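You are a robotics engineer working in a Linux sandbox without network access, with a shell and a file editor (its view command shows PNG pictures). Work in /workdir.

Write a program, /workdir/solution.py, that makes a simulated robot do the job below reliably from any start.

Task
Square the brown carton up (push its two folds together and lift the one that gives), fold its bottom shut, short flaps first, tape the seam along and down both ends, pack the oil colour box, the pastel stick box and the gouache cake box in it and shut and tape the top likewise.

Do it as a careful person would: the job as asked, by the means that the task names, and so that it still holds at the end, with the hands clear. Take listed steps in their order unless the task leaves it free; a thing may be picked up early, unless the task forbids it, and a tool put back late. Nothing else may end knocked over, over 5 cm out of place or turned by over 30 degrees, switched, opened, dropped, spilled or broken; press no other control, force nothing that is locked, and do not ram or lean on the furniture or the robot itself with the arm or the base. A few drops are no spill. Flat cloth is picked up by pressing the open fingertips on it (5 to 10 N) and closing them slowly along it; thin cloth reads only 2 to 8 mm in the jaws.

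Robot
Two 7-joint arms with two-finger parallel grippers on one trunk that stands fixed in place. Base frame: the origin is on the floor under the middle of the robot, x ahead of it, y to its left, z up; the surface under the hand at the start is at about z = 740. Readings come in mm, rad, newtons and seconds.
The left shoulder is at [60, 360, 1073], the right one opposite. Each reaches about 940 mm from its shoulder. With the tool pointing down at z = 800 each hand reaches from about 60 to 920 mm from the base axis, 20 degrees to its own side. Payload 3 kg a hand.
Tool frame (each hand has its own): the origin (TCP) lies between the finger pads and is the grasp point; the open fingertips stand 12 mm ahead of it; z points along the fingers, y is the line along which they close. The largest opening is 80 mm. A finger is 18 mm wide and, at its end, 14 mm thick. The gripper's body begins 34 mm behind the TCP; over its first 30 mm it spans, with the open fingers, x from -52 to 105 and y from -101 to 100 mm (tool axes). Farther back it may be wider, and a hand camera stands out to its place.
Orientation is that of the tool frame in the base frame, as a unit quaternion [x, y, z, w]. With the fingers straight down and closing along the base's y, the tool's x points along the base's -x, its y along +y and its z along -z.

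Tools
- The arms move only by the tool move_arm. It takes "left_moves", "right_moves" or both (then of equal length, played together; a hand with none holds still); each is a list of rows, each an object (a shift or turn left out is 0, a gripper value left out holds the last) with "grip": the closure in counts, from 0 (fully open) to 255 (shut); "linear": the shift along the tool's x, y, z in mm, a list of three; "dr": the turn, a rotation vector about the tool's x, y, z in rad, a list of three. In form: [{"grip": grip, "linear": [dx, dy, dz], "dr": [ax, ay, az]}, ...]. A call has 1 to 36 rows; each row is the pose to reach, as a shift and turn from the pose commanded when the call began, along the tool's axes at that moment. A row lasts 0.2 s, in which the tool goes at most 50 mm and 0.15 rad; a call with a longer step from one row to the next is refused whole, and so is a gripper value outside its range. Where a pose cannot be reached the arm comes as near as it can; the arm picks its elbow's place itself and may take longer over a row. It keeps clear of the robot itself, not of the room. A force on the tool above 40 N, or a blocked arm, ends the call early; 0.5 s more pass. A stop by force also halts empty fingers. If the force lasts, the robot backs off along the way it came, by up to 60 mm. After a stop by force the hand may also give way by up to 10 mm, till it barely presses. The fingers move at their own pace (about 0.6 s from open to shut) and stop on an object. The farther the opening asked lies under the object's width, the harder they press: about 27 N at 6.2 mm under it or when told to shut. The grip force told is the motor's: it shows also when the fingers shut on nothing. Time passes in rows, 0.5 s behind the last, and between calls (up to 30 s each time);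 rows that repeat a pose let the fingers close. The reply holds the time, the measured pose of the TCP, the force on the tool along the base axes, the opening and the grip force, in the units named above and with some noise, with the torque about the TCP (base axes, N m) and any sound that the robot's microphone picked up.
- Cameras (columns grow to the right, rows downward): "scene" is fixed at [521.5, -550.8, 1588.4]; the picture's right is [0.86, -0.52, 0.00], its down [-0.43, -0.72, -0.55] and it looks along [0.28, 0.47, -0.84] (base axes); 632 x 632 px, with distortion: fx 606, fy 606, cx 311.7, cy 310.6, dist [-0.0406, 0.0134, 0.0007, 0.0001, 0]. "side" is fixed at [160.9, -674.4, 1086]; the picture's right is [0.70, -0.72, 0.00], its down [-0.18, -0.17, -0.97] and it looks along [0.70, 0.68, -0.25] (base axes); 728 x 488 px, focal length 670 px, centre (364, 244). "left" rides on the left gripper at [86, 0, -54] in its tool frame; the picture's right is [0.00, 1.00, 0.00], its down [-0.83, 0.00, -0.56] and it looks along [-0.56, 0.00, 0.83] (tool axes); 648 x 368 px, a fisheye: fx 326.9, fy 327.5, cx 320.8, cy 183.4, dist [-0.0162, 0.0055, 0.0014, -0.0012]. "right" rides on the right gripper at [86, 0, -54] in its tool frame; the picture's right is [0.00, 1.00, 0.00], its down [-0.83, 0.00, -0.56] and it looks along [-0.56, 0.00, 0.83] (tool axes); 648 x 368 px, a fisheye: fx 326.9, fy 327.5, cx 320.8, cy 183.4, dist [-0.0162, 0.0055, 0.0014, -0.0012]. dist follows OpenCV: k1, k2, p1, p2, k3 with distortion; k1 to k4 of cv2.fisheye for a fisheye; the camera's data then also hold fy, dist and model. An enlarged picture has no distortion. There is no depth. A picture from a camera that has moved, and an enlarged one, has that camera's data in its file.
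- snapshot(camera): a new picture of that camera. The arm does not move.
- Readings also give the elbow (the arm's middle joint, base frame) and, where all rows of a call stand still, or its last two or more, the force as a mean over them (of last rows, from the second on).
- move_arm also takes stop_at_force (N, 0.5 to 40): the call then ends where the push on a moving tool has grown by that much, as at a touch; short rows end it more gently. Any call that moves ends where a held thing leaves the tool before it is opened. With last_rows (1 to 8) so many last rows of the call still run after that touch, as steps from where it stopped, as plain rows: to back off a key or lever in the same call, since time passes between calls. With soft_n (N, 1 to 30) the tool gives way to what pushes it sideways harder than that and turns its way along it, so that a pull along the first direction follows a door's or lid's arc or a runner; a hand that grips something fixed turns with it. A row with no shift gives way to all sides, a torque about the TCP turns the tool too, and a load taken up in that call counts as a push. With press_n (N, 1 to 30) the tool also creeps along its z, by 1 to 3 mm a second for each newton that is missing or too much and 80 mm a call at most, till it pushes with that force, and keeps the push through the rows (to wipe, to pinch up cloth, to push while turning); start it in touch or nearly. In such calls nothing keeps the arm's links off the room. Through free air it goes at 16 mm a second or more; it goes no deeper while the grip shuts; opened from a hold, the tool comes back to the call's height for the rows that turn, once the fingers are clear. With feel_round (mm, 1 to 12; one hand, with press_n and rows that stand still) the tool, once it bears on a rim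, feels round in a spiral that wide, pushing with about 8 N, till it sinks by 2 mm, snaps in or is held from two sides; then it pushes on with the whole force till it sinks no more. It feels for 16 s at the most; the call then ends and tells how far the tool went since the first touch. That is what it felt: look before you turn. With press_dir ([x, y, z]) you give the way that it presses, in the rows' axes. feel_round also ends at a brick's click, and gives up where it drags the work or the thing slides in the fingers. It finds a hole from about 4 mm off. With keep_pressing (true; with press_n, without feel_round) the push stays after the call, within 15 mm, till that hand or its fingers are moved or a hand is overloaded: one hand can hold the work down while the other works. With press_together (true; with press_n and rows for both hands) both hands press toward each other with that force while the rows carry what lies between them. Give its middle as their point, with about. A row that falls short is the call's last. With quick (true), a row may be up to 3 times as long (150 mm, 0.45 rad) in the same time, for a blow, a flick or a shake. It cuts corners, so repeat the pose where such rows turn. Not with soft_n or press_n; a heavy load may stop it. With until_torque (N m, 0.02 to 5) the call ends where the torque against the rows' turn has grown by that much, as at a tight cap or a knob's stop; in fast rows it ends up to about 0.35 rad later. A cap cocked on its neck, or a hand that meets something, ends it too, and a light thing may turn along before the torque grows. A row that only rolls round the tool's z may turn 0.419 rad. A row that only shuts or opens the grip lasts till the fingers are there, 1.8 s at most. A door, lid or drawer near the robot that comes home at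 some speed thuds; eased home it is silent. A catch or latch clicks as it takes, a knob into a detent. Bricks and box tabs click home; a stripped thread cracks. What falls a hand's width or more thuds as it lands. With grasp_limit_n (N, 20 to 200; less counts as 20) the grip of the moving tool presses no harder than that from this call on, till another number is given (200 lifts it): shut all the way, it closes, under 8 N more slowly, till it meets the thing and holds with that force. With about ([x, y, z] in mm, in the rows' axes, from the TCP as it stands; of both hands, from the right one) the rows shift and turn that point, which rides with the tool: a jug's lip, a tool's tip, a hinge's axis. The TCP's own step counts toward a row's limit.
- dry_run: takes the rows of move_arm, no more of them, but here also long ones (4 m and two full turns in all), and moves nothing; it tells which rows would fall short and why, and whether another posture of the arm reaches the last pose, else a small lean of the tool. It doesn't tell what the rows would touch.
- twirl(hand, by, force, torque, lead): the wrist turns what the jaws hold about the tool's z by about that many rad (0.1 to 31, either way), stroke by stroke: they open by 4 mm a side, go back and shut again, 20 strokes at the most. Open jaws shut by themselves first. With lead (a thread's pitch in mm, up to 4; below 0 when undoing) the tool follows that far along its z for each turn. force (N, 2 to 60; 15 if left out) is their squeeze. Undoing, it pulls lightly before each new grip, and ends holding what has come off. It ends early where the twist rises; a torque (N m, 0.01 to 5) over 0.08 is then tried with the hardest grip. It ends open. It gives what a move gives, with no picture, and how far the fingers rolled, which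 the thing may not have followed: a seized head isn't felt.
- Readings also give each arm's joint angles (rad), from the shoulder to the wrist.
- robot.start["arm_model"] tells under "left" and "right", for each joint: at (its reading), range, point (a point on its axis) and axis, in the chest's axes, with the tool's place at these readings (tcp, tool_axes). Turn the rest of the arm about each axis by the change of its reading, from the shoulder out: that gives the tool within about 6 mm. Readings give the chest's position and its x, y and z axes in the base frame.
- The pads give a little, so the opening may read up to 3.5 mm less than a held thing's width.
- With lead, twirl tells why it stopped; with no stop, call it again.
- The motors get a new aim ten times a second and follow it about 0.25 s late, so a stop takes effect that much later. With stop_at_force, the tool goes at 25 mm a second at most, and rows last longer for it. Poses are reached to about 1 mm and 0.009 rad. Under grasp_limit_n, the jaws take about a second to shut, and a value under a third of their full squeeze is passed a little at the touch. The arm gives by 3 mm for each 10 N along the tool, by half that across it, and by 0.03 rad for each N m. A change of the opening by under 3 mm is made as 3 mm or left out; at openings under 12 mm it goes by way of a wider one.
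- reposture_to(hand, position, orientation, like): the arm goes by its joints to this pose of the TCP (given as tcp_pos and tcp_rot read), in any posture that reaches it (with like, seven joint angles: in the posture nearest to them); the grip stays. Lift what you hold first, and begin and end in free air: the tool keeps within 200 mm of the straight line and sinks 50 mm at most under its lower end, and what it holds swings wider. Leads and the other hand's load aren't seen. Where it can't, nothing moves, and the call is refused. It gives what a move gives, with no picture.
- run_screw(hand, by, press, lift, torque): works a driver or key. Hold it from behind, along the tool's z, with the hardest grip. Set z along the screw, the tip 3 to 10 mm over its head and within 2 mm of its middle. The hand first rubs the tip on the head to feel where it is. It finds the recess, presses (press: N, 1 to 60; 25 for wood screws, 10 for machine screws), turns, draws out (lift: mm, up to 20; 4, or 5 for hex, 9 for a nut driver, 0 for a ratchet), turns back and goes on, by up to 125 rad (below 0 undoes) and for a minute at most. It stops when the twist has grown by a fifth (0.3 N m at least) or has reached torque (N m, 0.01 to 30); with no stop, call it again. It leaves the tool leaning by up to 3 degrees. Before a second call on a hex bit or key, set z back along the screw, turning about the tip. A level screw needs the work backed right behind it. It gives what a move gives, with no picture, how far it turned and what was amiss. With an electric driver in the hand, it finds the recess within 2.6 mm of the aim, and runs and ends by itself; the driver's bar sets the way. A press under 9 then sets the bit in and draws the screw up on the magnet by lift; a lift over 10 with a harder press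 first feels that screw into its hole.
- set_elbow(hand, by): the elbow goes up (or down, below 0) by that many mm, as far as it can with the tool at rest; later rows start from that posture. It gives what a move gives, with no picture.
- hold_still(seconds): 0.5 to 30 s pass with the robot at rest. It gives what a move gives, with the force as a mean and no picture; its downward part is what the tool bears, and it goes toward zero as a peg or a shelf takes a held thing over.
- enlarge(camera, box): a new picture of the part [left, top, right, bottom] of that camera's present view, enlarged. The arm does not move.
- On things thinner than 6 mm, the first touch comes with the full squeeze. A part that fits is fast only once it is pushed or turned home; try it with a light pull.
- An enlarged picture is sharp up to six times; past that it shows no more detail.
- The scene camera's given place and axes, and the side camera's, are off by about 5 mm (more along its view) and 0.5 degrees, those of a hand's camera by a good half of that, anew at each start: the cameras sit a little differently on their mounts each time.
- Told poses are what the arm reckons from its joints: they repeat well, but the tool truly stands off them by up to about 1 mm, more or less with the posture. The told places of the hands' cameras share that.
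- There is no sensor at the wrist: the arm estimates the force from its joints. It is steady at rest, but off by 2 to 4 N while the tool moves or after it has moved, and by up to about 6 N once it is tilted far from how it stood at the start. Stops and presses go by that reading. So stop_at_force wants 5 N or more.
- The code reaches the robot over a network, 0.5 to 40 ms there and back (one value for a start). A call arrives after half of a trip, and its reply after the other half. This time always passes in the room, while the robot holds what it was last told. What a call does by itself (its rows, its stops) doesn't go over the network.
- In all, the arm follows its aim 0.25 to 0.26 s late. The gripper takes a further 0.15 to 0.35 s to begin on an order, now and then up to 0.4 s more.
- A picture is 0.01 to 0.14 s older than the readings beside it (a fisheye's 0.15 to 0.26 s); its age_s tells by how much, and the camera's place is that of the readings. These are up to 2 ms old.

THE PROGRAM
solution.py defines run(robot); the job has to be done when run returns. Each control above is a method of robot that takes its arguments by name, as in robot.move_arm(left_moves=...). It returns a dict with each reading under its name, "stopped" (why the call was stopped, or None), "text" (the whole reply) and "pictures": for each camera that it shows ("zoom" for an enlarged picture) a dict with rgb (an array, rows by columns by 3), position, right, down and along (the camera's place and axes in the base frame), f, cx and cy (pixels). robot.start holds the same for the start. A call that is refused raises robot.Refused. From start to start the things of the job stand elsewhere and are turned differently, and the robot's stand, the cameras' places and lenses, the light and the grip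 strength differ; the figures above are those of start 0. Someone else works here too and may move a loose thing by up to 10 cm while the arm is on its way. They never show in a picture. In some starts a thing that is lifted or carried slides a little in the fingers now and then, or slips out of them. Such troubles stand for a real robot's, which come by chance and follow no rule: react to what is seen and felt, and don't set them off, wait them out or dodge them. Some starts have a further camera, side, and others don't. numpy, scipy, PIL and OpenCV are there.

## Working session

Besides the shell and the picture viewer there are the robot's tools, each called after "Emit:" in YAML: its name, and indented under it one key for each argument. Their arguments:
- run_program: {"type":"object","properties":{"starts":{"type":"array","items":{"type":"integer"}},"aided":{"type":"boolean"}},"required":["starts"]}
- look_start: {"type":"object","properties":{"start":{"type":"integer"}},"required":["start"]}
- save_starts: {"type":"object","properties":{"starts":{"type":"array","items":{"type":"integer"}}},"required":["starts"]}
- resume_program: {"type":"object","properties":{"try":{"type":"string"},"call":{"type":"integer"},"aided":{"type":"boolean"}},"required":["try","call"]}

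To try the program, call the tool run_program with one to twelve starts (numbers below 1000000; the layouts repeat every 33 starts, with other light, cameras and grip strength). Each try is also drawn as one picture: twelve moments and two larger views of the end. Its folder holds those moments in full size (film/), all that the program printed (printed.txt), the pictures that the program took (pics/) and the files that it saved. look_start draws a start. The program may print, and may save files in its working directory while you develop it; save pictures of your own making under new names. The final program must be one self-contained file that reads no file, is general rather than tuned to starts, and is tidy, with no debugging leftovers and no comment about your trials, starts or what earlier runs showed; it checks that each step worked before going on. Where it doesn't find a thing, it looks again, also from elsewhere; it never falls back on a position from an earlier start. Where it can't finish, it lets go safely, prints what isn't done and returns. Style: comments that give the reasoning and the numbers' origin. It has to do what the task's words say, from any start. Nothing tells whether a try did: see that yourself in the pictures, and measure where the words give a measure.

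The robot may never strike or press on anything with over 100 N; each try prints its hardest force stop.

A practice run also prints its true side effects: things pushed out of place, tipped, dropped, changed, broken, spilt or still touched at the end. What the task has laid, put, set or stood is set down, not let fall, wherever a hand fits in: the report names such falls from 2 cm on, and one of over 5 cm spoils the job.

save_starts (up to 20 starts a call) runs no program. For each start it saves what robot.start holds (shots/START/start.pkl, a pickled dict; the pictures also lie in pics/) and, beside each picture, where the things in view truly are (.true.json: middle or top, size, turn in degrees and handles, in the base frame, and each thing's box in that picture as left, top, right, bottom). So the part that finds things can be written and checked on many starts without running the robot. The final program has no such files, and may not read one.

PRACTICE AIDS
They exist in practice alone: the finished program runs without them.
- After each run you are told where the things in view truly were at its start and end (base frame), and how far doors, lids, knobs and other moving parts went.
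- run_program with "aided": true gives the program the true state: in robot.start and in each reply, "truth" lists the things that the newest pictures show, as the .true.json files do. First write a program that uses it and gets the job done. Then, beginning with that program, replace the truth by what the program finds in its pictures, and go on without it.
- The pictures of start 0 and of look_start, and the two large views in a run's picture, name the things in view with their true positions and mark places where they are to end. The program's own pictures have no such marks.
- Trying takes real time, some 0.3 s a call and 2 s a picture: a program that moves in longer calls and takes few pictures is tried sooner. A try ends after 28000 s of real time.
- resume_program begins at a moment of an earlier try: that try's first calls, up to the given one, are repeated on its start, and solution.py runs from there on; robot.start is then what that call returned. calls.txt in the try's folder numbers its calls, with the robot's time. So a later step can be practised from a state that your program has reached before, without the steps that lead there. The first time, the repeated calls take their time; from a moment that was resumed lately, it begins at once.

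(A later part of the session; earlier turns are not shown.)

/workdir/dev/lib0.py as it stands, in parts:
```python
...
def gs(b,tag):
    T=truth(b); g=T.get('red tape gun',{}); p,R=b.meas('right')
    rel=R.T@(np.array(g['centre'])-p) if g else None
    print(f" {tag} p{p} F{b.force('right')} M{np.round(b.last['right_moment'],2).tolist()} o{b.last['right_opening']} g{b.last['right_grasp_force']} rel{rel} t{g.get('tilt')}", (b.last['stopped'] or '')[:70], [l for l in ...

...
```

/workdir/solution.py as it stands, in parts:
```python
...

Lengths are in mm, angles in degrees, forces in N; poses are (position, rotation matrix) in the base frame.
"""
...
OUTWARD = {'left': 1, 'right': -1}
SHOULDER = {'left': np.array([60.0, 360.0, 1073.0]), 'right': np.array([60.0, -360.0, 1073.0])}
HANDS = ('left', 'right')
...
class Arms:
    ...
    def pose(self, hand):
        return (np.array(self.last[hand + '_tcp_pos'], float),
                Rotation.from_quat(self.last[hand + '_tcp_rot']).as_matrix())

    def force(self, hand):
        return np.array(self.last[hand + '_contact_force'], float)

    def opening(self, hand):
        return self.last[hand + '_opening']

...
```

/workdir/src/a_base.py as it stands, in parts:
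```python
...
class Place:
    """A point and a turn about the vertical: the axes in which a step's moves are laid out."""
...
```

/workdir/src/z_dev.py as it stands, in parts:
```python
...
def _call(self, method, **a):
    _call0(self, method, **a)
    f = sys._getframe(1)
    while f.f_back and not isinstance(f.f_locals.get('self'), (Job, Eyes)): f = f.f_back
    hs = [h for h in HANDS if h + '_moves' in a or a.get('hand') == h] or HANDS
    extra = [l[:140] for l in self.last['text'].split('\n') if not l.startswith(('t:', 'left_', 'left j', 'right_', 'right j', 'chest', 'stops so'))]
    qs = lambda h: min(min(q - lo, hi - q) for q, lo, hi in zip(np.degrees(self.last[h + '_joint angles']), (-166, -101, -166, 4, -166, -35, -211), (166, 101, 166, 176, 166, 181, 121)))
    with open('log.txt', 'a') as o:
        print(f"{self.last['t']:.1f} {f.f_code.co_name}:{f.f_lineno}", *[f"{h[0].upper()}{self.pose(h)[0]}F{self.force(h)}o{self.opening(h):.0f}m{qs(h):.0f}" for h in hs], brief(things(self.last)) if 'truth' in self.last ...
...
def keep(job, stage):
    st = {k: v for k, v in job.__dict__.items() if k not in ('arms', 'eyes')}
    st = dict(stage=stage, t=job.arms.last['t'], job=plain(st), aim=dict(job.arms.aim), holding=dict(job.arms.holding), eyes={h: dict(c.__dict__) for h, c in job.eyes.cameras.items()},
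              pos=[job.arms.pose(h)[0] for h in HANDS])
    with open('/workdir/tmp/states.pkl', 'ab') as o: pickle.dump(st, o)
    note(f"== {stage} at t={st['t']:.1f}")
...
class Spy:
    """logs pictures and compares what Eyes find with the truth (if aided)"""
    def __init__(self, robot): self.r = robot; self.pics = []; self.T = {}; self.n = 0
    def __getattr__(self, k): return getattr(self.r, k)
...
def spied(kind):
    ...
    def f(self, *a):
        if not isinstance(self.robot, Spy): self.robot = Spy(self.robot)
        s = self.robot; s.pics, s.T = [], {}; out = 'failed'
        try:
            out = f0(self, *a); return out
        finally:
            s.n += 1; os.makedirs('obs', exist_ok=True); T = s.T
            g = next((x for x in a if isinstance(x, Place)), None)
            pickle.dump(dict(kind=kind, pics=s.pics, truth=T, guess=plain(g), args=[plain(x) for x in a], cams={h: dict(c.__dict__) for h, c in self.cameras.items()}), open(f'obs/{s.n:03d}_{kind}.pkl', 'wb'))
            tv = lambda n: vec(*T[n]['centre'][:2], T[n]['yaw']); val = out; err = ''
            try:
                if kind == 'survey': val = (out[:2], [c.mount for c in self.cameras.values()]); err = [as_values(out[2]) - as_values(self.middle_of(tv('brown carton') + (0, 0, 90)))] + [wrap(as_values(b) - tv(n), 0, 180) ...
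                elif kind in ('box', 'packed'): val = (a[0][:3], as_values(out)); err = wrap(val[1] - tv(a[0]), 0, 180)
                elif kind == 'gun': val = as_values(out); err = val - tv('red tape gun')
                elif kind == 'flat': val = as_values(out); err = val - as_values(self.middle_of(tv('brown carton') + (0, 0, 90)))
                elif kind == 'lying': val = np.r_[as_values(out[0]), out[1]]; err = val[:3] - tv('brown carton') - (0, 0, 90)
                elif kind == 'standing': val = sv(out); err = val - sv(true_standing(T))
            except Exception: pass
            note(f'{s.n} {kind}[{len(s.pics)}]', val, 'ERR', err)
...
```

Emit:
run_program:
  starts: [100,104,107,110,113,119]
  aided: true

```text
start 100: the program ran to its end; ended at 5 s after 4 calls; force stops 0; side effects: none; picture: runs/064_start100/film.png
truly, at the start (base frame, mm): brown carton middle [646.0, -214.0, 742.0], turned -109.0 degrees; oil colour box middle [681.0, 11.0, 755.0], turned 5.0 degrees; brown carton inside top [606.0, -200.0, 818.0], turned -109.0 degrees; pastel stick box middle [616.0, 128.0, 753.0], turned 62.0 degrees; gouache cake box middle [829.0, 65.0, 751.0], turned -12.0 degrees; brown carton back bottom flap middle [515.0, -327.0, 751.0], turned to 0.0 degrees (shut 90.0, open 0.0); brown carton right bottom flap middle [507.0, -362.0, 744.0], turned to -0.0 degrees (shut 90.0, open 0.0); brown carton back wall middle [596.0, -356.0, 751.0], turned to 178.0 degrees (shut 90.0, open 0.0); brown carton right wall middle [585.0, -389.0, 744.0], turned to 2.0 degrees (shut 90.0, open 0.0); brown carton front bottom flap middle [564.0, -186.0, 742.0], turned to 0.0 degrees (shut 90.0, open 0.0); brown carton left bottom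 flap middle [579.0, -154.0, 748.0], turned to 0.0 degrees (shut 90.0, open 0.0); brown carton back top flap middle [678.0, -384.0, 751.0], turned to 0.0 degrees (shut 90.0, open 0.0); brown carton left wall middle [657.0, -181.0, 748.0], turned to 2.0 degrees (shut 90.0, open 0.0); brown carton right top flap middle [663.0, -416.0, 744.0], turned to -0.0 degrees (shut 90.0, open 0.0); brown carton front top flap middle [727.0, -242.0, 742.0], turned to 0.0 degrees (shut 90.0, open 0.0); brown carton left top flap middle [735.0, -208.0, 748.0], turned to 0.0 degrees (shut 90.0, open 0.0)
truly, at the end (base frame, mm): brown carton middle [646.0, -214.0, 742.0], turned -109.0 degrees; oil colour box middle [681.0, 11.0, 755.0], turned 5.0 degrees; brown carton inside top [606.0, -200.0, 818.0], turned -109.0 degrees; pastel stick box middle [616.0, 128.0, 753.0], turned 62.0 degrees; gouache cake box middle [829.0, 65.0, 751.0], turned -12.0 degrees; brown carton back bottom flap middle [515.0, -327.0, 751.0], turned to 0.0 degrees (shut 90.0, open 0.0); brown carton front bottom flap middle [564.0, -186.0, 742.0], turned to 0.0 degrees (shut 90.0, open 0.0); brown carton back wall middle [596.0, -356.0, 751.0], turned to 178.0 degrees (shut 90.0, open 0.0); brown carton right bottom flap middle [507.0, -362.0, 744.0], turned to -0.0 degrees (shut 90.0, open 0.0); brown carton left bottom flap middle [579.0, -154.0, 748.0], turned to 0.0 degrees (shut 90.0, open 0.0); brown carton right wall middle [585.0, -389.0, 744.0], turned to 2.0 degrees (shut 90.0, open 0.0); brown carton left wall middle [657.0, -181.0, 748.0], turned to 2.0 degrees (shut 90.0, open 0.0); brown carton back top flap middle [678.0, -384.0, 751.0], turned to 0.0 degrees (shut 90.0, open 0.0); brown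 carton right top flap middle [663.0, -416.0, 744.0], turned to -0.0 degrees (shut 90.0, open 0.0); brown carton front top flap middle [727.0, -242.0, 742.0], turned to 0.0 degrees (shut 90.0, open 0.0); brown carton left top flap middle [735.0, -208.0, 748.0], turned to 0.0 degrees (shut 90.0, open 0.0)
truly, parts that move: brown carton back bottom flap turns from 90 (shut) to 0 (open) degrees: 0 at the start, 0 to 0 on the way, 0 at the end; brown carton right bottom flap turns from 90 (shut) to 0 (open) degrees: -0 at the start, -0 to -0 on the way, -0 at the end; brown carton back wall turns from 90 (shut) to 0 (open) degrees: 178 at the start, 178 to 178 on the way, 178 at the end; brown carton right wall turns from 90 (shut) to 0 (open) degrees: 2 at the start, 2 to 2 on the way, 2 at the end; brown carton front bottom flap turns from 90 (shut) to 0 (open) degrees: 0 at the start, 0 to 0 on the way, 0 at the end; brown carton left bottom flap turns from 90 (shut) to 0 (open) degrees: 0 at the start, 0 to 0 on the way, 0 at the end; brown carton back top flap turns from 90 (shut) to 0 (open) degrees: 0 at the start, 0 to 0 on the way, 0 at the end; brown carton left wall turns from 90 (shut) to 0 (open) degrees: 2 at the start, 2 to 2 on the way, 2 at the end
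ion.py", line 728, in overview
    views += self.shoot(*hands)
             ~~~~~~~~~~^^^^^^^^
  File "solution.py", line 718, in shoot
    return [View(self.robot.snapshot(camera=hand)['pictures'][hand], self.arms.opening(hand), self.cameras[hand])
                 ~~~~~~~~~~~~~~~~~~~^^^^^^^^^^^^^
  File "solution.py", line 1494, in snapshot
    r = self.r.snapshot(camera=camera); self.T.update(things(r)); self.pics.append({**r['pictures'][camera], 'hand': camera, 'opening': r[camera + '_opening']}); return r
                                                                                                                                        ~^^^^^^^^^^^^^^^^^^^^^
KeyError: 'left_opening'

start 104: the program ran to its end; ended at 4 s after 4 calls; force stops 0; side effects: none; picture: runs/064_start104/film.png
truly, at the start (base frame, mm): brown carton middle [650.0, -128.0, 742.0], turned -78.0 degrees; oil colour box middle [539.0, 123.0, 755.0], turned 127.0 degrees; brown carton inside top [608.0, -136.0, 818.0], turned -78.0 degrees; pastel stick box middle [676.0, 222.0, 753.0], turned -74.0 degrees; gouache cake box middle [747.0, 88.0, 751.0], turned -171.0 degrees; brown carton front bottom flap middle [565.0, -145.0, 742.0], turned to 0.0 degrees (shut 90.0, open 0.0); brown carton back bottom flap middle [595.0, -292.0, 751.0], turned to 0.0 degrees (shut 90.0, open 0.0); brown carton left bottom flap middle [562.0, -110.0, 748.0], turned to 0.0 degrees (shut 90.0, open 0.0); brown carton right bottom flap middle [606.0, -326.0, 744.0], turned to -0.0 degrees (shut 90.0, open 0.0); brown carton back wall middle [680.0, -275.0, 751.0], turned to 178.0 degrees (shut 90.0, open 0.0); brown carton left wall middle [643.0, -93.0, 748.0], turned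 to 2.0 degrees (shut 90.0, open 0.0); brown carton right wall middle [687.0, -309.0, 744.0], turned to 2.0 degrees (shut 90.0, open 0.0); brown carton left top flap middle [723.0, -77.0, 748.0], turned to 0.0 degrees (shut 90.0, open 0.0); brown carton front top flap middle [734.0, -111.0, 742.0], turned to 0.0 degrees (shut 90.0, open 0.0); brown carton back top flap middle [764.0, -257.0, 751.0], turned to 0.0 degrees (shut 90.0, open 0.0); red tape gun middle [654.0, -466.0, 769.0], turned 10.0 degrees
truly, at the end (base frame, mm): brown carton middle [650.0, -128.0, 742.0], turned -78.0 degrees; oil colour box middle [539.0, 123.0, 755.0], turned 127.0 degrees; brown carton inside top [608.0, -136.0, 818.0], turned -78.0 degrees; pastel stick box middle [676.0, 222.0, 753.0], turned -74.0 degrees; gouache cake box middle [747.0, 88.0, 751.0], turned -171.0 degrees; brown carton back bottom flap middle [595.0, -292.0, 751.0], turned to 0.0 degrees (shut 90.0, open 0.0); brown carton right bottom flap middle [606.0, -326.0, 744.0], turned to -0.0 degrees (shut 90.0, open 0.0); brown carton front bottom flap middle [565.0, -145.0, 742.0], turned to 0.0 degrees (shut 90.0, open 0.0); brown carton back wall middle [680.0, -275.0, 751.0], turned to 178.0 degrees (shut 90.0, open 0.0); brown carton left bottom flap middle [562.0, -110.0, 748.0], turned to 0.0 degrees (shut 90.0, open 0.0); brown carton right wall middle [687.0, -309.0, 744.0], turned to 2.0 degrees (shut 90.0, open 0.0); brown carton left wall middle [643.0, -93.0, 748.0], turned to 2.0 degrees (shut 90.0, open 0.0); red tape gun middle [654.0, -466.0, 769.0], turned 10.0 degrees; brown carton back top flap middle [764.0, -257.0, 751.0], turned to 0.0 degrees (shut 90.0, open 0.0); brown carton right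 top flap middle [767.0, -293.0, 744.0], turned to -0.0 degrees (shut 90.0, open 0.0); brown carton left top flap middle [723.0, -77.0, 748.0], turned to 0.0 degrees (shut 90.0, open 0.0)
truly, parts that move: brown carton front bottom flap turns from 90 (shut) to 0 (open) degrees: 0 at the start, 0 to 0 on the way, 0 at the end; brown carton back bottom flap turns from 90 (shut) to 0 (open) degrees: 0 at the start, 0 to 0 on the way, 0 at the end; brown carton left bottom flap turns from 90 (shut) to 0 (open) degrees: 0 at the start, 0 to 0 on the way, 0 at the end; brown carton right bottom flap turns from 90 (shut) to 0 (open) degrees: -0 at the start, -0 to -0 on the way, -0 at the end; brown carton back wall turns from 90 (shut) to 0 (open) degrees: 178 at the start, 178 to 178 on the way, 178 at the end; brown carton left wall turns from 90 (shut) to 0 (open) degrees: 2 at the start, 2 to 2 on the way, 2 at the end; brown carton right wall turns from 90 (shut) to 0 (open) degrees: 2 at the start, 2 to 2 on the way, 2 at the end; brown carton left top flap turns from 90 (shut) to 0 (open) degrees: 0 at the start, 0 to 0 on the way, 0 at the end
ion.py", line 728, in overview
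    views += self.shoot(*hands)
             ~~~~~~~~~~^^^^^^^^
  File "solution.py", line 718, in shoot
    return [View(self.robot.snapshot(camera=hand)['pictures'][hand], self.arms.opening(hand), self.cameras[hand])
                 ~~~~~~~~~~~~~~~~~~~^^^^^^^^^^^^^
  File "solution.py", line 1494, in snapshot
    r = self.r.snapshot(camera=camera); self.T.update(things(r)); self.pics.append({**r['pictures'][camera], 'hand': camera, 'opening': r[camera + '_opening']}); return r
                                                                                                                                        ~^^^^^^^^^^^^^^^^^^^^^
KeyError: 'left_opening'

start 107: the program ran to its end; ended at 4 s after 4 calls; force stops 0; side effects: none; picture: runs/064_start107/film.png
truly, at the start (base frame, mm): brown carton middle [712.0, -82.0, 742.0], turned -97.0 degrees; oil colour box middle [571.0, 147.0, 755.0], turned -160.0 degrees; brown carton inside top [670.0, -77.0, 818.0], turned -97.0 degrees; pastel stick box middle [812.0, 110.0, 753.0], turned -66.0 degrees; gouache cake box middle [739.0, 258.0, 751.0], turned 153.0 degrees; brown carton back bottom flap middle [607.0, -220.0, 751.0], turned to 0.0 degrees (shut 90.0, open 0.0); brown carton right bottom flap middle [606.0, -255.0, 744.0], turned to -0.0 degrees (shut 90.0, open 0.0); brown carton back wall middle [693.0, -231.0, 751.0], turned to 178.0 degrees (shut 90.0, open 0.0); brown carton front bottom flap middle [627.0, -71.0, 742.0], turned to 0.0 degrees (shut 90.0, open 0.0); brown carton right wall middle [688.0, -266.0, 744.0], turned to 2.0 degrees (shut 90.0, open 0.0); brown carton left bottom flap middle [635.0, -37.0, 748.0], turned to 0.0 degrees (shut 90.0,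 open 0.0); brown carton left wall middle [717.0, -47.0, 748.0], turned to 2.0 degrees (shut 90.0, open 0.0); brown carton back top flap middle [778.0, -242.0, 751.0], turned to 0.0 degrees (shut 90.0, open 0.0); red tape gun middle [704.0, -416.0, 769.0], turned 10.0 degrees; brown carton front top flap middle [798.0, -93.0, 742.0], turned to 0.0 degrees (shut 90.0, open 0.0); brown carton left top flap middle [798.0, -58.0, 748.0], turned to 0.0 degrees (shut 90.0, open 0.0)
truly, at the end (base frame, mm): brown carton middle [712.0, -82.0, 742.0], turned -97.0 degrees; oil colour box middle [571.0, 147.0, 755.0], turned -160.0 degrees; brown carton inside top [670.0, -77.0, 818.0], turned -97.0 degrees; pastel stick box middle [812.0, 110.0, 753.0], turned -66.0 degrees; gouache cake box middle [739.0, 258.0, 751.0], turned 153.0 degrees; brown carton back bottom flap middle [607.0, -220.0, 751.0], turned to 0.0 degrees (shut 90.0, open 0.0); brown carton right bottom flap middle [606.0, -255.0, 744.0], turned to -0.0 degrees (shut 90.0, open 0.0); brown carton left bottom flap middle [635.0, -37.0, 748.0], turned to 0.0 degrees (shut 90.0, open 0.0); brown carton back wall middle [693.0, -231.0, 751.0], turned to 178.0 degrees (shut 90.0, open 0.0); brown carton right wall middle [688.0, -266.0, 744.0], turned to 2.0 degrees (shut 90.0, open 0.0); brown carton front bottom flap middle [627.0, -71.0, 742.0], turned to 0.0 degrees (shut 90.0, open 0.0); red tape gun middle [704.0, -416.0, 769.0], turned 10.0 degrees; brown carton left wall middle [717.0, -47.0, 748.0], turned to 2.0 degrees (shut 90.0, open 0.0); brown carton back top flap middle [778.0, -242.0, 751.0], turned to 0.0 degrees (shut 90.0, open 0.0)
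truly, parts that move: brown carton back bottom flap turns from 90 (shut) to 0 (open) degrees: 0 at the start, 0 to 0 on the way, 0 at the end; brown carton right bottom flap turns from 90 (shut) to 0 (open) degrees: -0 at the start, -0 to -0 on the way, -0 at the end; brown carton back wall turns from 90 (shut) to 0 (open) degrees: 178 at the start, 178 to 178 on the way, 178 at the end; brown carton front bottom flap turns from 90 (shut) to 0 (open) degrees: 0 at the start, 0 to 0 on the way, 0 at the end; brown carton right wall turns from 90 (shut) to 0 (open) degrees: 2 at the start, 2 to 2 on the way, 2 at the end; brown carton left bottom flap turns from 90 (shut) to 0 (open) degrees: 0 at the start, 0 to 0 on the way, 0 at the end; brown carton left wall turns from 90 (shut) to 0 (open) degrees: 2 at the start, 2 to 2 on the way, 2 at the end; brown carton back top flap turns from 90 (shut) to 0 (open) degrees: 0 at the start, 0 to 0 on the way, 0 at the end
ion.py", line 728, in overview
    views += self.shoot(*hands)
             ~~~~~~~~~~^^^^^^^^
  File "solution.py", line 718, in shoot
    return [View(self.robot.snapshot(camera=hand)['pictures'][hand], self.arms.opening(hand), self.cameras[hand])
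                 ~~~~~~~~~~~~~~~~~~~^^^^^^^^^^^^^
  File "solution.py", line 1494, in snapshot
    r = self.r.snapshot(camera=camera); self.T.update(things(r)); self.pics.append({**r['pictures'][camera], 'hand': camera, 'opening': r[camera + '_opening']}); return r
                                                                                                                                        ~^^^^^^^^^^^^^^^^^^^^^
KeyError: 'left_opening'

start 110: the program ran to its end; ended at 4 s after 4 calls; force stops 0; side effects: none; picture: runs/064_start110/film.png
truly, at the start (base frame, mm): brown carton middle [630.0, -76.0, 742.0], turned -60.0 degrees; oil colour box middle [583.0, 145.0, 755.0], turned 69.0 degrees; brown carton inside top [594.0, -97.0, 818.0], turned -60.0 degrees; pastel stick box middle [693.0, 139.0, 753.0], turned -93.0 degrees; gouache cake box middle [802.0, 117.0, 751.0], turned 103.0 degrees; brown carton back bottom flap middle [630.0, -249.0, 751.0], turned to 0.0 degrees (shut 90.0, open 0.0); brown carton right bottom flap middle [651.0, -277.0, 744.0], turned to -0.0 degrees (shut 90.0, open 0.0); brown carton back wall middle [705.0, -206.0, 751.0], turned to 178.0 degrees (shut 90.0, open 0.0); brown carton right wall middle [723.0, -236.0, 744.0], turned to 2.0 degrees (shut 90.0, open 0.0); brown carton back top flap middle [780.0, -162.0, 751.0], turned to 0.0 degrees (shut 90.0, open 0.0); brown carton right top flap middle [794.0, -195.0, 744.0], turned to -0.0 degrees (shut 90.0, open 0.0); brown carton front bottom flap middle [555.0, -119.0, 742.0], turned to 0.0 degrees (shut 90.0, open 0.0); red tape gun middle [704.0, -466.0, 769.0], turned 10.0 degrees; brown carton left bottom flap middle [541.0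, -87.0, 748.0], turned to 0.0 degrees (shut 90.0, open 0.0); brown carton left wall middle [613.0, -45.0, 748.0], turned to 2.0 degrees (shut 90.0, open 0.0); brown carton front top flap middle [705.0, -33.0, 742.0], turned to 0.0 degrees (shut 90.0, open 0.0)
truly, at the end (base frame, mm): brown carton middle [630.0, -76.0, 742.0], turned -60.0 degrees; oil colour box middle [583.0, 145.0, 755.0], turned 69.0 degrees; brown carton inside top [594.0, -97.0, 818.0], turned -60.0 degrees; pastel stick box middle [693.0, 139.0, 753.0], turned -93.0 degrees; gouache cake box middle [802.0, 117.0, 751.0], turned 103.0 degrees; brown carton back bottom flap middle [630.0, -249.0, 751.0], turned to 0.0 degrees (shut 90.0, open 0.0); brown carton right bottom flap middle [651.0, -277.0, 744.0], turned to -0.0 degrees (shut 90.0, open 0.0); brown carton left wall middle [613.0, -45.0, 748.0], turned to 2.0 degrees (shut 90.0, open 0.0); brown carton front bottom flap middle [555.0, -119.0, 742.0], turned to 0.0 degrees (shut 90.0, open 0.0); brown carton left bottom flap middle [541.0, -87.0, 748.0], turned to 0.0 degrees (shut 90.0, open 0.0); brown carton left top flap middle [684.0, -4.0, 748.0], turned to 0.0 degrees (shut 90.0, open 0.0); brown carton back wall middle [705.0, -206.0, 751.0], turned to 178.0 degrees (shut 90.0, open 0.0); brown carton right wall middle [723.0, -236.0, 744.0], turned to 2.0 degrees (shut 90.0, open 0.0); brown carton front top flap middle [705.0, -33.0, 742.0], turned to 0.0 degrees (shut 90.0, open 0.0); red tape gun middle [704.0, -466.0, 769.0], turned 10.0 degrees; brown carton back top flap middle [780.0, -162.0, 751.0], turned to 0.0 degrees (shut 90.0, open 0.0)
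truly, parts that move: brown carton back bottom flap turns from 90 (shut) to 0 (open) degrees: 0 at the start, 0 to 0 on the way, 0 at the end; brown carton right bottom flap turns from 90 (shut) to 0 (open) degrees: -0 at the start, -0 to -0 on the way, -0 at the end; brown carton back wall turns from 90 (shut) to 0 (open) degrees: 178 at the start, 178 to 178 on the way, 178 at the end; brown carton right wall turns from 90 (shut) to 0 (open) degrees: 2 at the start, 2 to 2 on the way, 2 at the end; brown carton back top flap turns from 90 (shut) to 0 (open) degrees: 0 at the start, 0 to 0 on the way, 0 at the end; brown carton right top flap turns from 90 (shut) to 0 (open) degrees: -0 at the start, -0 to -0 on the way, -0 at the end; brown carton front bottom flap turns from 90 (shut) to 0 (open) degrees: 0 at the start, 0 to 0 on the way, 0 at the end; brown carton left bottom flap turns from 90 (shut) to 0 (open) degrees: 0 at the start, 0 to 0 on the way, 0 at the end
ion.py", line 728, in overview
    views += self.shoot(*hands)
             ~~~~~~~~~~^^^^^^^^
  File "solution.py", line 718, in shoot
    return [View(self.robot.snapshot(camera=hand)['pictures'][hand], self.arms.opening(hand), self.cameras[hand])
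                 ~~~~~~~~~~~~~~~~~~~^^^^^^^^^^^^^
  File "solution.py", line 1494, in snapshot
    r = self.r.snapshot(camera=camera); self.T.update(things(r)); self.pics.append({**r['pictures'][camera], 'hand': camera, 'opening': r[camera + '_opening']}); return r
                                                                                                                                        ~^^^^^^^^^^^^^^^^^^^^^
KeyError: 'left_opening'

start 113: the program ran to its end; ended at 5 s after 4 calls; force stops 0; side effects: none; picture: runs/064_start113/film.png
truly, at the start (base frame, mm): brown carton middle [712.0, -216.0, 742.0], turned -86.0 degrees; oil colour box middle [726.0, 108.0, 755.0], turned -153.0 degrees; brown carton inside top [670.0, -219.0, 818.0], turned -86.0 degrees; pastel stick box middle [736.0, -27.0, 753.0], turned -96.0 degrees; gouache cake box middle [878.0, -162.0, 751.0], turned 97.0 degrees; brown carton back bottom flap middle [637.0, -372.0, 751.0], turned to 0.0 degrees (shut 90.0, open 0.0); brown carton right bottom flap middle [644.0, -407.0, 744.0], turned to -0.0 degrees (shut 90.0, open 0.0); brown carton back wall middle [723.0, -366.0, 751.0], turned to 178.0 degrees (shut 90.0, open 0.0); brown carton front bottom flap middle [626.0, -222.0, 742.0], turned to 0.0 degrees (shut 90.0, open 0.0); brown carton left bottom flap middle [628.0, -187.0, 748.0], turned to 0.0 degrees (shut 90.0, open 0.0); brown carton right wall middle [726.0, -401.0, 744.0], turned to 2.0 degrees (shut 90.0, open 0.0); brown carton left wall middle [710.0, -181.0, 748.0], turned to 2.0 degrees (shut 90.0, open 0.0); brown carton back top flap middle [809.0, -359.0, 751.0], turned to 0.0 degrees (shut 90.0, open 0.0); brown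 carton right top flap middle [808.0, -395.0, 744.0], turned to -0.0 degrees (shut 90.0, open 0.0); brown carton front top flap middle [799.0, -210.0, 742.0], turned to 0.0 degrees (shut 90.0, open 0.0); brown carton left top flap middle [792.0, -175.0, 748.0], turned to 0.0 degrees (shut 90.0, open 0.0)
truly, at the end (base frame, mm): brown carton middle [712.0, -216.0, 742.0], turned -86.0 degrees; oil colour box middle [726.0, 108.0, 755.0], turned -153.0 degrees; brown carton inside top [670.0, -219.0, 818.0], turned -86.0 degrees; pastel stick box middle [736.0, -27.0, 753.0], turned -96.0 degrees; gouache cake box middle [878.0, -162.0, 751.0], turned 97.0 degrees; brown carton left bottom flap middle [628.0, -187.0, 748.0], turned to 0.0 degrees (shut 90.0, open 0.0); brown carton front bottom flap middle [626.0, -222.0, 742.0], turned to 0.0 degrees (shut 90.0, open 0.0); brown carton back bottom flap middle [637.0, -372.0, 751.0], turned to 0.0 degrees (shut 90.0, open 0.0); brown carton right bottom flap middle [644.0, -407.0, 744.0], turned to -0.0 degrees (shut 90.0, open 0.0); brown carton left wall middle [710.0, -181.0, 748.0], turned to 2.0 degrees (shut 90.0, open 0.0); brown carton back wall middle [723.0, -366.0, 751.0], turned to 178.0 degrees (shut 90.0, open 0.0); brown carton right wall middle [726.0, -401.0, 744.0], turned to 2.0 degrees (shut 90.0, open 0.0)
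truly, parts that move: brown carton back bottom flap turns from 90 (shut) to 0 (open) degrees: 0 at the start, 0 to 0 on the way, 0 at the end; brown carton right bottom flap turns from 90 (shut) to 0 (open) degrees: -0 at the start, -0 to -0 on the way, -0 at the end; brown carton back wall turns from 90 (shut) to 0 (open) degrees: 178 at the start, 178 to 178 on the way, 178 at the end; brown carton front bottom flap turns from 90 (shut) to 0 (open) degrees: 0 at the start, 0 to 0 on the way, 0 at the end; brown carton left bottom flap turns from 90 (shut) to 0 (open) degrees: 0 at the start, 0 to 0 on the way, 0 at the end; brown carton right wall turns from 90 (shut) to 0 (open) degrees: 2 at the start, 2 to 2 on the way, 2 at the end; brown carton left wall turns from 90 (shut) to 0 (open) degrees: 2 at the start, 2 to 2 on the way, 2 at the end; brown carton back top flap turns from 90 (shut) to 0 (open) degrees: 0 at the start, 0 to 0 on the way, 0 at the end
ion.py", line 728, in overview
    views += self.shoot(*hands)
             ~~~~~~~~~~^^^^^^^^
  File "solution.py", line 718, in shoot
    return [View(self.robot.snapshot(camera=hand)['pictures'][hand], self.arms.opening(hand), self.cameras[hand])
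                 ~~~~~~~~~~~~~~~~~~~^^^^^^^^^^^^^
  File "solution.py", line 1494, in snapshot
    r = self.r.snapshot(camera=camera); self.T.update(things(r)); self.pics.append({**r['pictures'][camera], 'hand': camera, 'opening': r[camera + '_opening']}); return r
                                                                                                                                        ~^^^^^^^^^^^^^^^^^^^^^
KeyError: 'left_opening'

start 119: the program ran to its end; ended at 4 s after 4 calls; force stops 0; side effects: none; picture: runs/064_start119/film.png
truly, at the start (base frame, mm): brown carton middle [673.0, -258.0, 742.0], turned -106.0 degrees; oil colour box middle [519.0, -57.0, 755.0], turned -106.0 degrees; brown carton inside top [632.0, -246.0, 818.0], turned -106.0 degrees; pastel stick box middle [618.0, -47.0, 753.0], turned -79.0 degrees; gouache cake box middle [748.0, -6.0, 751.0], turned 128.0 degrees; brown carton back bottom flap middle [549.0, -379.0, 751.0], turned to 0.0 degrees (shut 90.0, open 0.0); brown carton right bottom flap middle [543.0, -414.0, 744.0], turned to -0.0 degrees (shut 90.0, open 0.0); brown carton front bottom flap middle [590.0, -234.0, 742.0], turned to 0.0 degrees (shut 90.0, open 0.0); brown carton left bottom flap middle [603.0, -202.0, 748.0], turned to 0.0 degrees (shut 90.0, open 0.0); brown carton back wall middle [632.0, -402.0, 751.0], turned to 178.0 degrees (shut 90.0, open 0.0); brown carton right wall middle [623.0, -436.0, 744.0], turned to 2.0 degrees (shut 90.0, open 0.0); brown carton left wall middle [682.0, -224.0, 748.0], turned to 2.0 degrees (shut 90.0, open 0.0); brown carton back top flap middle [715.0, -425.0, 751.0], turned to 0.0 degrees (shut 90.0, open 0.0); brown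 carton right top flap middle [702.0, -458.0, 744.0], turned to -0.0 degrees (shut 90.0, open 0.0)
truly, at the end (base frame, mm): brown carton middle [673.0, -258.0, 742.0], turned -106.0 degrees; oil colour box middle [519.0, -57.0, 755.0], turned -106.0 degrees; brown carton inside top [632.0, -246.0, 818.0], turned -106.0 degrees; pastel stick box middle [618.0, -47.0, 753.0], turned -79.0 degrees; gouache cake box middle [748.0, -6.0, 751.0], turned 128.0 degrees; brown carton front bottom flap middle [590.0, -234.0, 742.0], turned to 0.0 degrees (shut 90.0, open 0.0); brown carton left bottom flap middle [603.0, -202.0, 748.0], turned to 0.0 degrees (shut 90.0, open 0.0); brown carton back bottom flap middle [549.0, -379.0, 751.0], turned to 0.0 degrees (shut 90.0, open 0.0); brown carton right bottom flap middle [543.0, -414.0, 744.0], turned to -0.0 degrees (shut 90.0, open 0.0); brown carton left wall middle [682.0, -224.0, 748.0], turned to 2.0 degrees (shut 90.0, open 0.0); brown carton back wall middle [632.0, -402.0, 751.0], turned to 178.0 degrees (shut 90.0, open 0.0); brown carton right wall middle [623.0, -436.0, 744.0], turned to 2.0 degrees (shut 90.0, open 0.0); brown carton left top flap middle [762.0, -246.0, 748.0], turned to 0.0 degrees (shut 90.0, open 0.0); brown carton front top flap middle [756.0, -281.0, 742.0], turned to 0.0 degrees (shut 90.0, open 0.0); brown carton back top flap middle [715.0, -425.0, 751.0], turned to 0.0 degrees (shut 90.0, open 0.0); brown carton right top flap middle [702.0, -458.0, 744.0], turned to -0.0 degrees (shut 90.0, open 0.0)
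truly, parts that move: brown carton back bottom flap turns from 90 (shut) to 0 (open) degrees: 0 at the start, 0 to 0 on the way, 0 at the end; brown carton right bottom flap turns from 90 (shut) to 0 (open) degrees: -0 at the start, -0 to -0 on the way, -0 at the end; brown carton front bottom flap turns from 90 (shut) to 0 (open) degrees: 0 at the start, 0 to 0 on the way, 0 at the end; brown carton left bottom flap turns from 90 (shut) to 0 (open) degrees: 0 at the start, 0 to 0 on the way, 0 at the end; brown carton back wall turns from 90 (shut) to 0 (open) degrees: 178 at the start, 178 to 178 on the way, 178 at the end; brown carton right wall turns from 90 (shut) to 0 (open) degrees: 2 at the start, 2 to 2 on the way, 2 at the end; brown carton left wall turns from 90 (shut) to 0 (open) degrees: 2 at the start, 2 to 2 on the way, 2 at the end; brown carton back top flap turns from 90 (shut) to 0 (open) degrees: 0 at the start, 0 to 0 on the way, 0 at the end
ion.py", line 728, in overview
    views += self.shoot(*hands)
             ~~~~~~~~~~^^^^^^^^
  File "solution.py", line 718, in shoot
    return [View(self.robot.snapshot(camera=hand)['pictures'][hand], self.arms.opening(hand), self.cameras[hand])
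                 ~~~~~~~~~~~~~~~~~~~^^^^^^^^^^^^^
  File "solution.py", line 1494, in snapshot
    r = self.r.snapshot(camera=camera); self.T.update(things(r)); self.pics.append({**r['pictures'][camera], 'hand': camera, 'opening': r[camera + '_opening']}); return r
                                                                                                                                        ~^^^^^^^^^^^^^^^^^^^^^
KeyError: 'left_opening'
```

```bash
cd /workdir; python3 - <<'E'
p='/workdir/src/z_dev.py'; s=open(p).read()
s=s.replace("'opening': r[camera + '_opening']","'opening': self.arms.opening(camera)").replace("def __init__(self, robot): self.r = robot;","def __init__(self, robot, arms): self.r = robot; self.arms = arms;").replace("Spy(self.robot)","Spy(self.robot, self.arms)")
s=s.replace("with open('/workdir/tmp/states.pkl', 'ab') as o: pickle.dump(st, o)","with open('states.pkl' if 'mock' in os.getcwd() else '/workdir/tmp/states.pkl', 'ab') as o: o.write(pickle.dumps(st))")
open(p,'w').write(s)
E
cat > dev/mock.py <<'E'
# mock.py RUN : plays solution.py against a kinematic stub that hands out RUN's pictures (catches Python errors only)
import sys,os,glob,pickle,numpy as np,shutil
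from scipy.spatial.transform import Rotation as Ro
run=sys.argv[1]; shutil.rmtree('/workdir/tmp/mock',ignore_errors=True); os.makedirs('/workdir/tmp/mock'); os.chdir('/workdir/tmp/mock')
ns={}; exec(compile(open('/workdir/solution.py').read(),'solution.py','exec'),ns)
pics=[(p,o['truth']) for f in sorted(glob.glob(f'/workdir/runs/{run}/obs/*.pkl')) for o in [pickle.load(open(f,'rb'))] for p in o['pics']]
class R:
    class Refused(Exception): pass
    def __init__(s):
        s.p={'left':np.array([570.,208,978]),'right':np.array([540.,-200,1077])}; s.r={h:np.diag([-1.,1,-1]) for h in s.p}; s.o={h:80. for h in s.p}; s.t=0; s.k=0; s.start=s.reply(); s.calls=0
    def reply(s):
        d=dict(t=s.t,stopped=None,text='heard: snap')
        for h,sd in (('left',1),('right',-1)):
            v=s.p[h]-ns['SHOULDER'][h]; q7=sd*((np.degrees(np.arctan2(s.r[h][1,1],s.r[h][0,1]))-90-np.degrees(np.arctan2(v[1],v[0]))))
            d.update({h+'_tcp_pos':s.p[h].tolist(),h+'_tcp_rot':Ro.from_matrix(s.r[h]).as_quat().tolist(),h+'_contact_force':[0,0,0],h+'_moment':[0,0,0],h+'_opening':s.o[h],h+'_grasp_force':0,h+'_joint angles':[0,0,0,2,0,1,np.radians((q7+225)%360-225)]})
        return d
    def move_arm(s,**a):
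        s.calls+=1
        for h in s.p:
            rows=a.get(h+'_moves')
            if not rows: continue
            assert len(rows)<=36
            l=np.array([[0,0,0]]+[r.get('linear',[0,0,0]) for r in rows]); q=Ro.from_rotvec([[0,0,0]]+[r.get('dr',[0,0,0]) for r in rows])
            assert np.linalg.norm(np.diff(l,axis=0),axis=1).max()<=50 and (q[:-1].inv()*q[1:]).magnitude().max()<=.15
            s.p[h]=s.p[h]+s.r[h]@l[-1]; s.r[h]=s.r[h]@q[-1].as_matrix(); s.t+=.2*len(rows)/sum(k.endswith('moves') for k in a)
            if 'grip' in rows[-1]:
                g=rows[-1]['grip']; s.o[h]=80*(1-g/255) if g<255 else (s.o[h]-21 if h=='left' else 3 if s.o[h]<55 else 22)
        s.t+=.5; return s.reply()
    def hold_still(s,seconds): s.t+=seconds; return s.reply()
    def reposture_to(s,hand,position,orientation,like=None): s.p[hand]=np.array(position); s.r[hand]=Ro.from_quat(orientation).as_matrix(); return s.reply()
    def snapshot(s,camera):
        c=s.p[camera]+s.r[camera]@[86,0,-54]
        i=min((i for i,(p,_) in enumerate(pics) if p['hand']==camera),key=lambda i: np.linalg.norm(pics[i][0]['position']-c)+60*np.linalg.norm(pics[i][0]['right']-s.r[camera][:,1])+(i-s.k)*(12 if i>s.k else -40)+30*(i==s.k))
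        s.k=i; return dict(pictures={camera:pics[i][0]},truth=list(pics[i][1].values()))
r=R(); ns['run'](r); print('mock ended t',round(r.t),'calls',r.calls)
E
dev/m; python3 dev/mock.py 063_start18; grep '#' tmp/mock/log.txt | cut -c1-170 | sed 's/  */ /g' | tail -12
```

```text
Traceback (most recent call last):
  File "solution.py", line 1550, in run
    f(); keep(job, n)
    ~^^
  File "solution.py", line 1007, in clear_bench
    raise Trouble('the boxes could not be put aside')
Trouble: the boxes could not be put aside

mock ended t 194 calls 148
 # 18 box[1] ('oil', array([773.8, 141.2, 47.6])) ERR [ 0.8 -1.8 0.6]
 # 19 box[1] ('oil', array([774.8, 142.2, 47.4])) ERR [ 1.8 -0.8 0.4]
 # 20 box[1] ('oil', array([773.8, 141.2, 47.6])) ERR [ 0.8 -1.8 0.6]
 # 21 box[1] ('oil', array([774.8, 142.2, 47.4])) ERR [ 1.8 -0.8 0.4]
 # 22 box[1] ('oil', array([773.8, 141.2, 47.6])) ERR [ 0.8 -1.8 0.6]
 # 23 box[1] ('oil', array([774.8, 142.2, 47.4])) ERR [ 1.8 -0.8 0.4]
 # 24 box[1] ('oil', array([773.8, 141.2, 47.6])) ERR [ 0.8 -1.8 0.6]
 # 25 box[1] ('oil', array([774.8, 142.2, 47.4])) ERR [ 1.8 -0.8 0.4]
 # 26 box[1] ('oil', array([773.8, 141.2, 47.6])) ERR [ 0.8 -1.8 0.6]
 # 27 box[1] ('oil', array([774.8, 142.2, 47.4])) ERR [ 1.8 -0.8 0.4]
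 # 28 box[1] ('oil', array([773.8, 141.2, 47.6])) ERR [ 0.8 -1.8 0.6]
 # 29 box[1] ('oil', array([774.8, 142.2, 47.4])) ERR [ 1.8 -0.8 0.4]
```

```bash
cd /workdir; python3 - <<'E'
p='/workdir/dev/mock.py'; s=open(p).read()
s=s.replace("r=R(); ns['run']",'''Eyes,Place=ns['Eyes'],ns['Place']; seen={}
def ideal(kind,f):
    f0=getattr(Eyes,kind)
    def g(self,*a):
        seen[kind]=seen.get(kind,0)+1
        if seen[kind]<3:
            try: f0(self,*a)
            except ns['Trouble'] as e: print('(mock)',kind,e)
        return f(*a)
    setattr(Eyes,kind,g)
for k,f in dict(box=lambda n,g,*a:g,gun=lambda g,*a:g,flat=lambda g,*a:g,standing=lambda g,*a:g,lying=lambda g,*a:(g,70),taped=lambda *a:True,packed=lambda n,c,fl,*a:Place(np.r_[c.origin[:2],fl+ns['BOXES'][n][2]],c.yaw+90)).items(): ideal(k,f)
r=R(); ns['run']''')
open(p,'w').write(s)
E
python3 dev/mock.py 063_start18; grep '==' tmp/mock/log.txt | tr '\n' ' '
```

```text
taped True
taped True
mock ended t 579 calls 319
  # == survey at t=15.7   # == clear at t=59.7   # == lay at t=78.0   # == square at t=108.0   # == stand at t=138.1   # == shorts at t=180.1   # == centre at t=187.7   # == longs at t=218.1   # == gun at t=226.9   # == tape at t=275.5   # == back at t=301.9   # == flip at t=327.1   # == spread at t=334.3   # == pack at t=418.9   # == shorts2 at t=457.9   # == centre2 at t=465.1   # == longs2 at t=495.5   # == gun2 at t=504.3   # == tape2 at t=552.9   # == back2 at t=579.5 
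```

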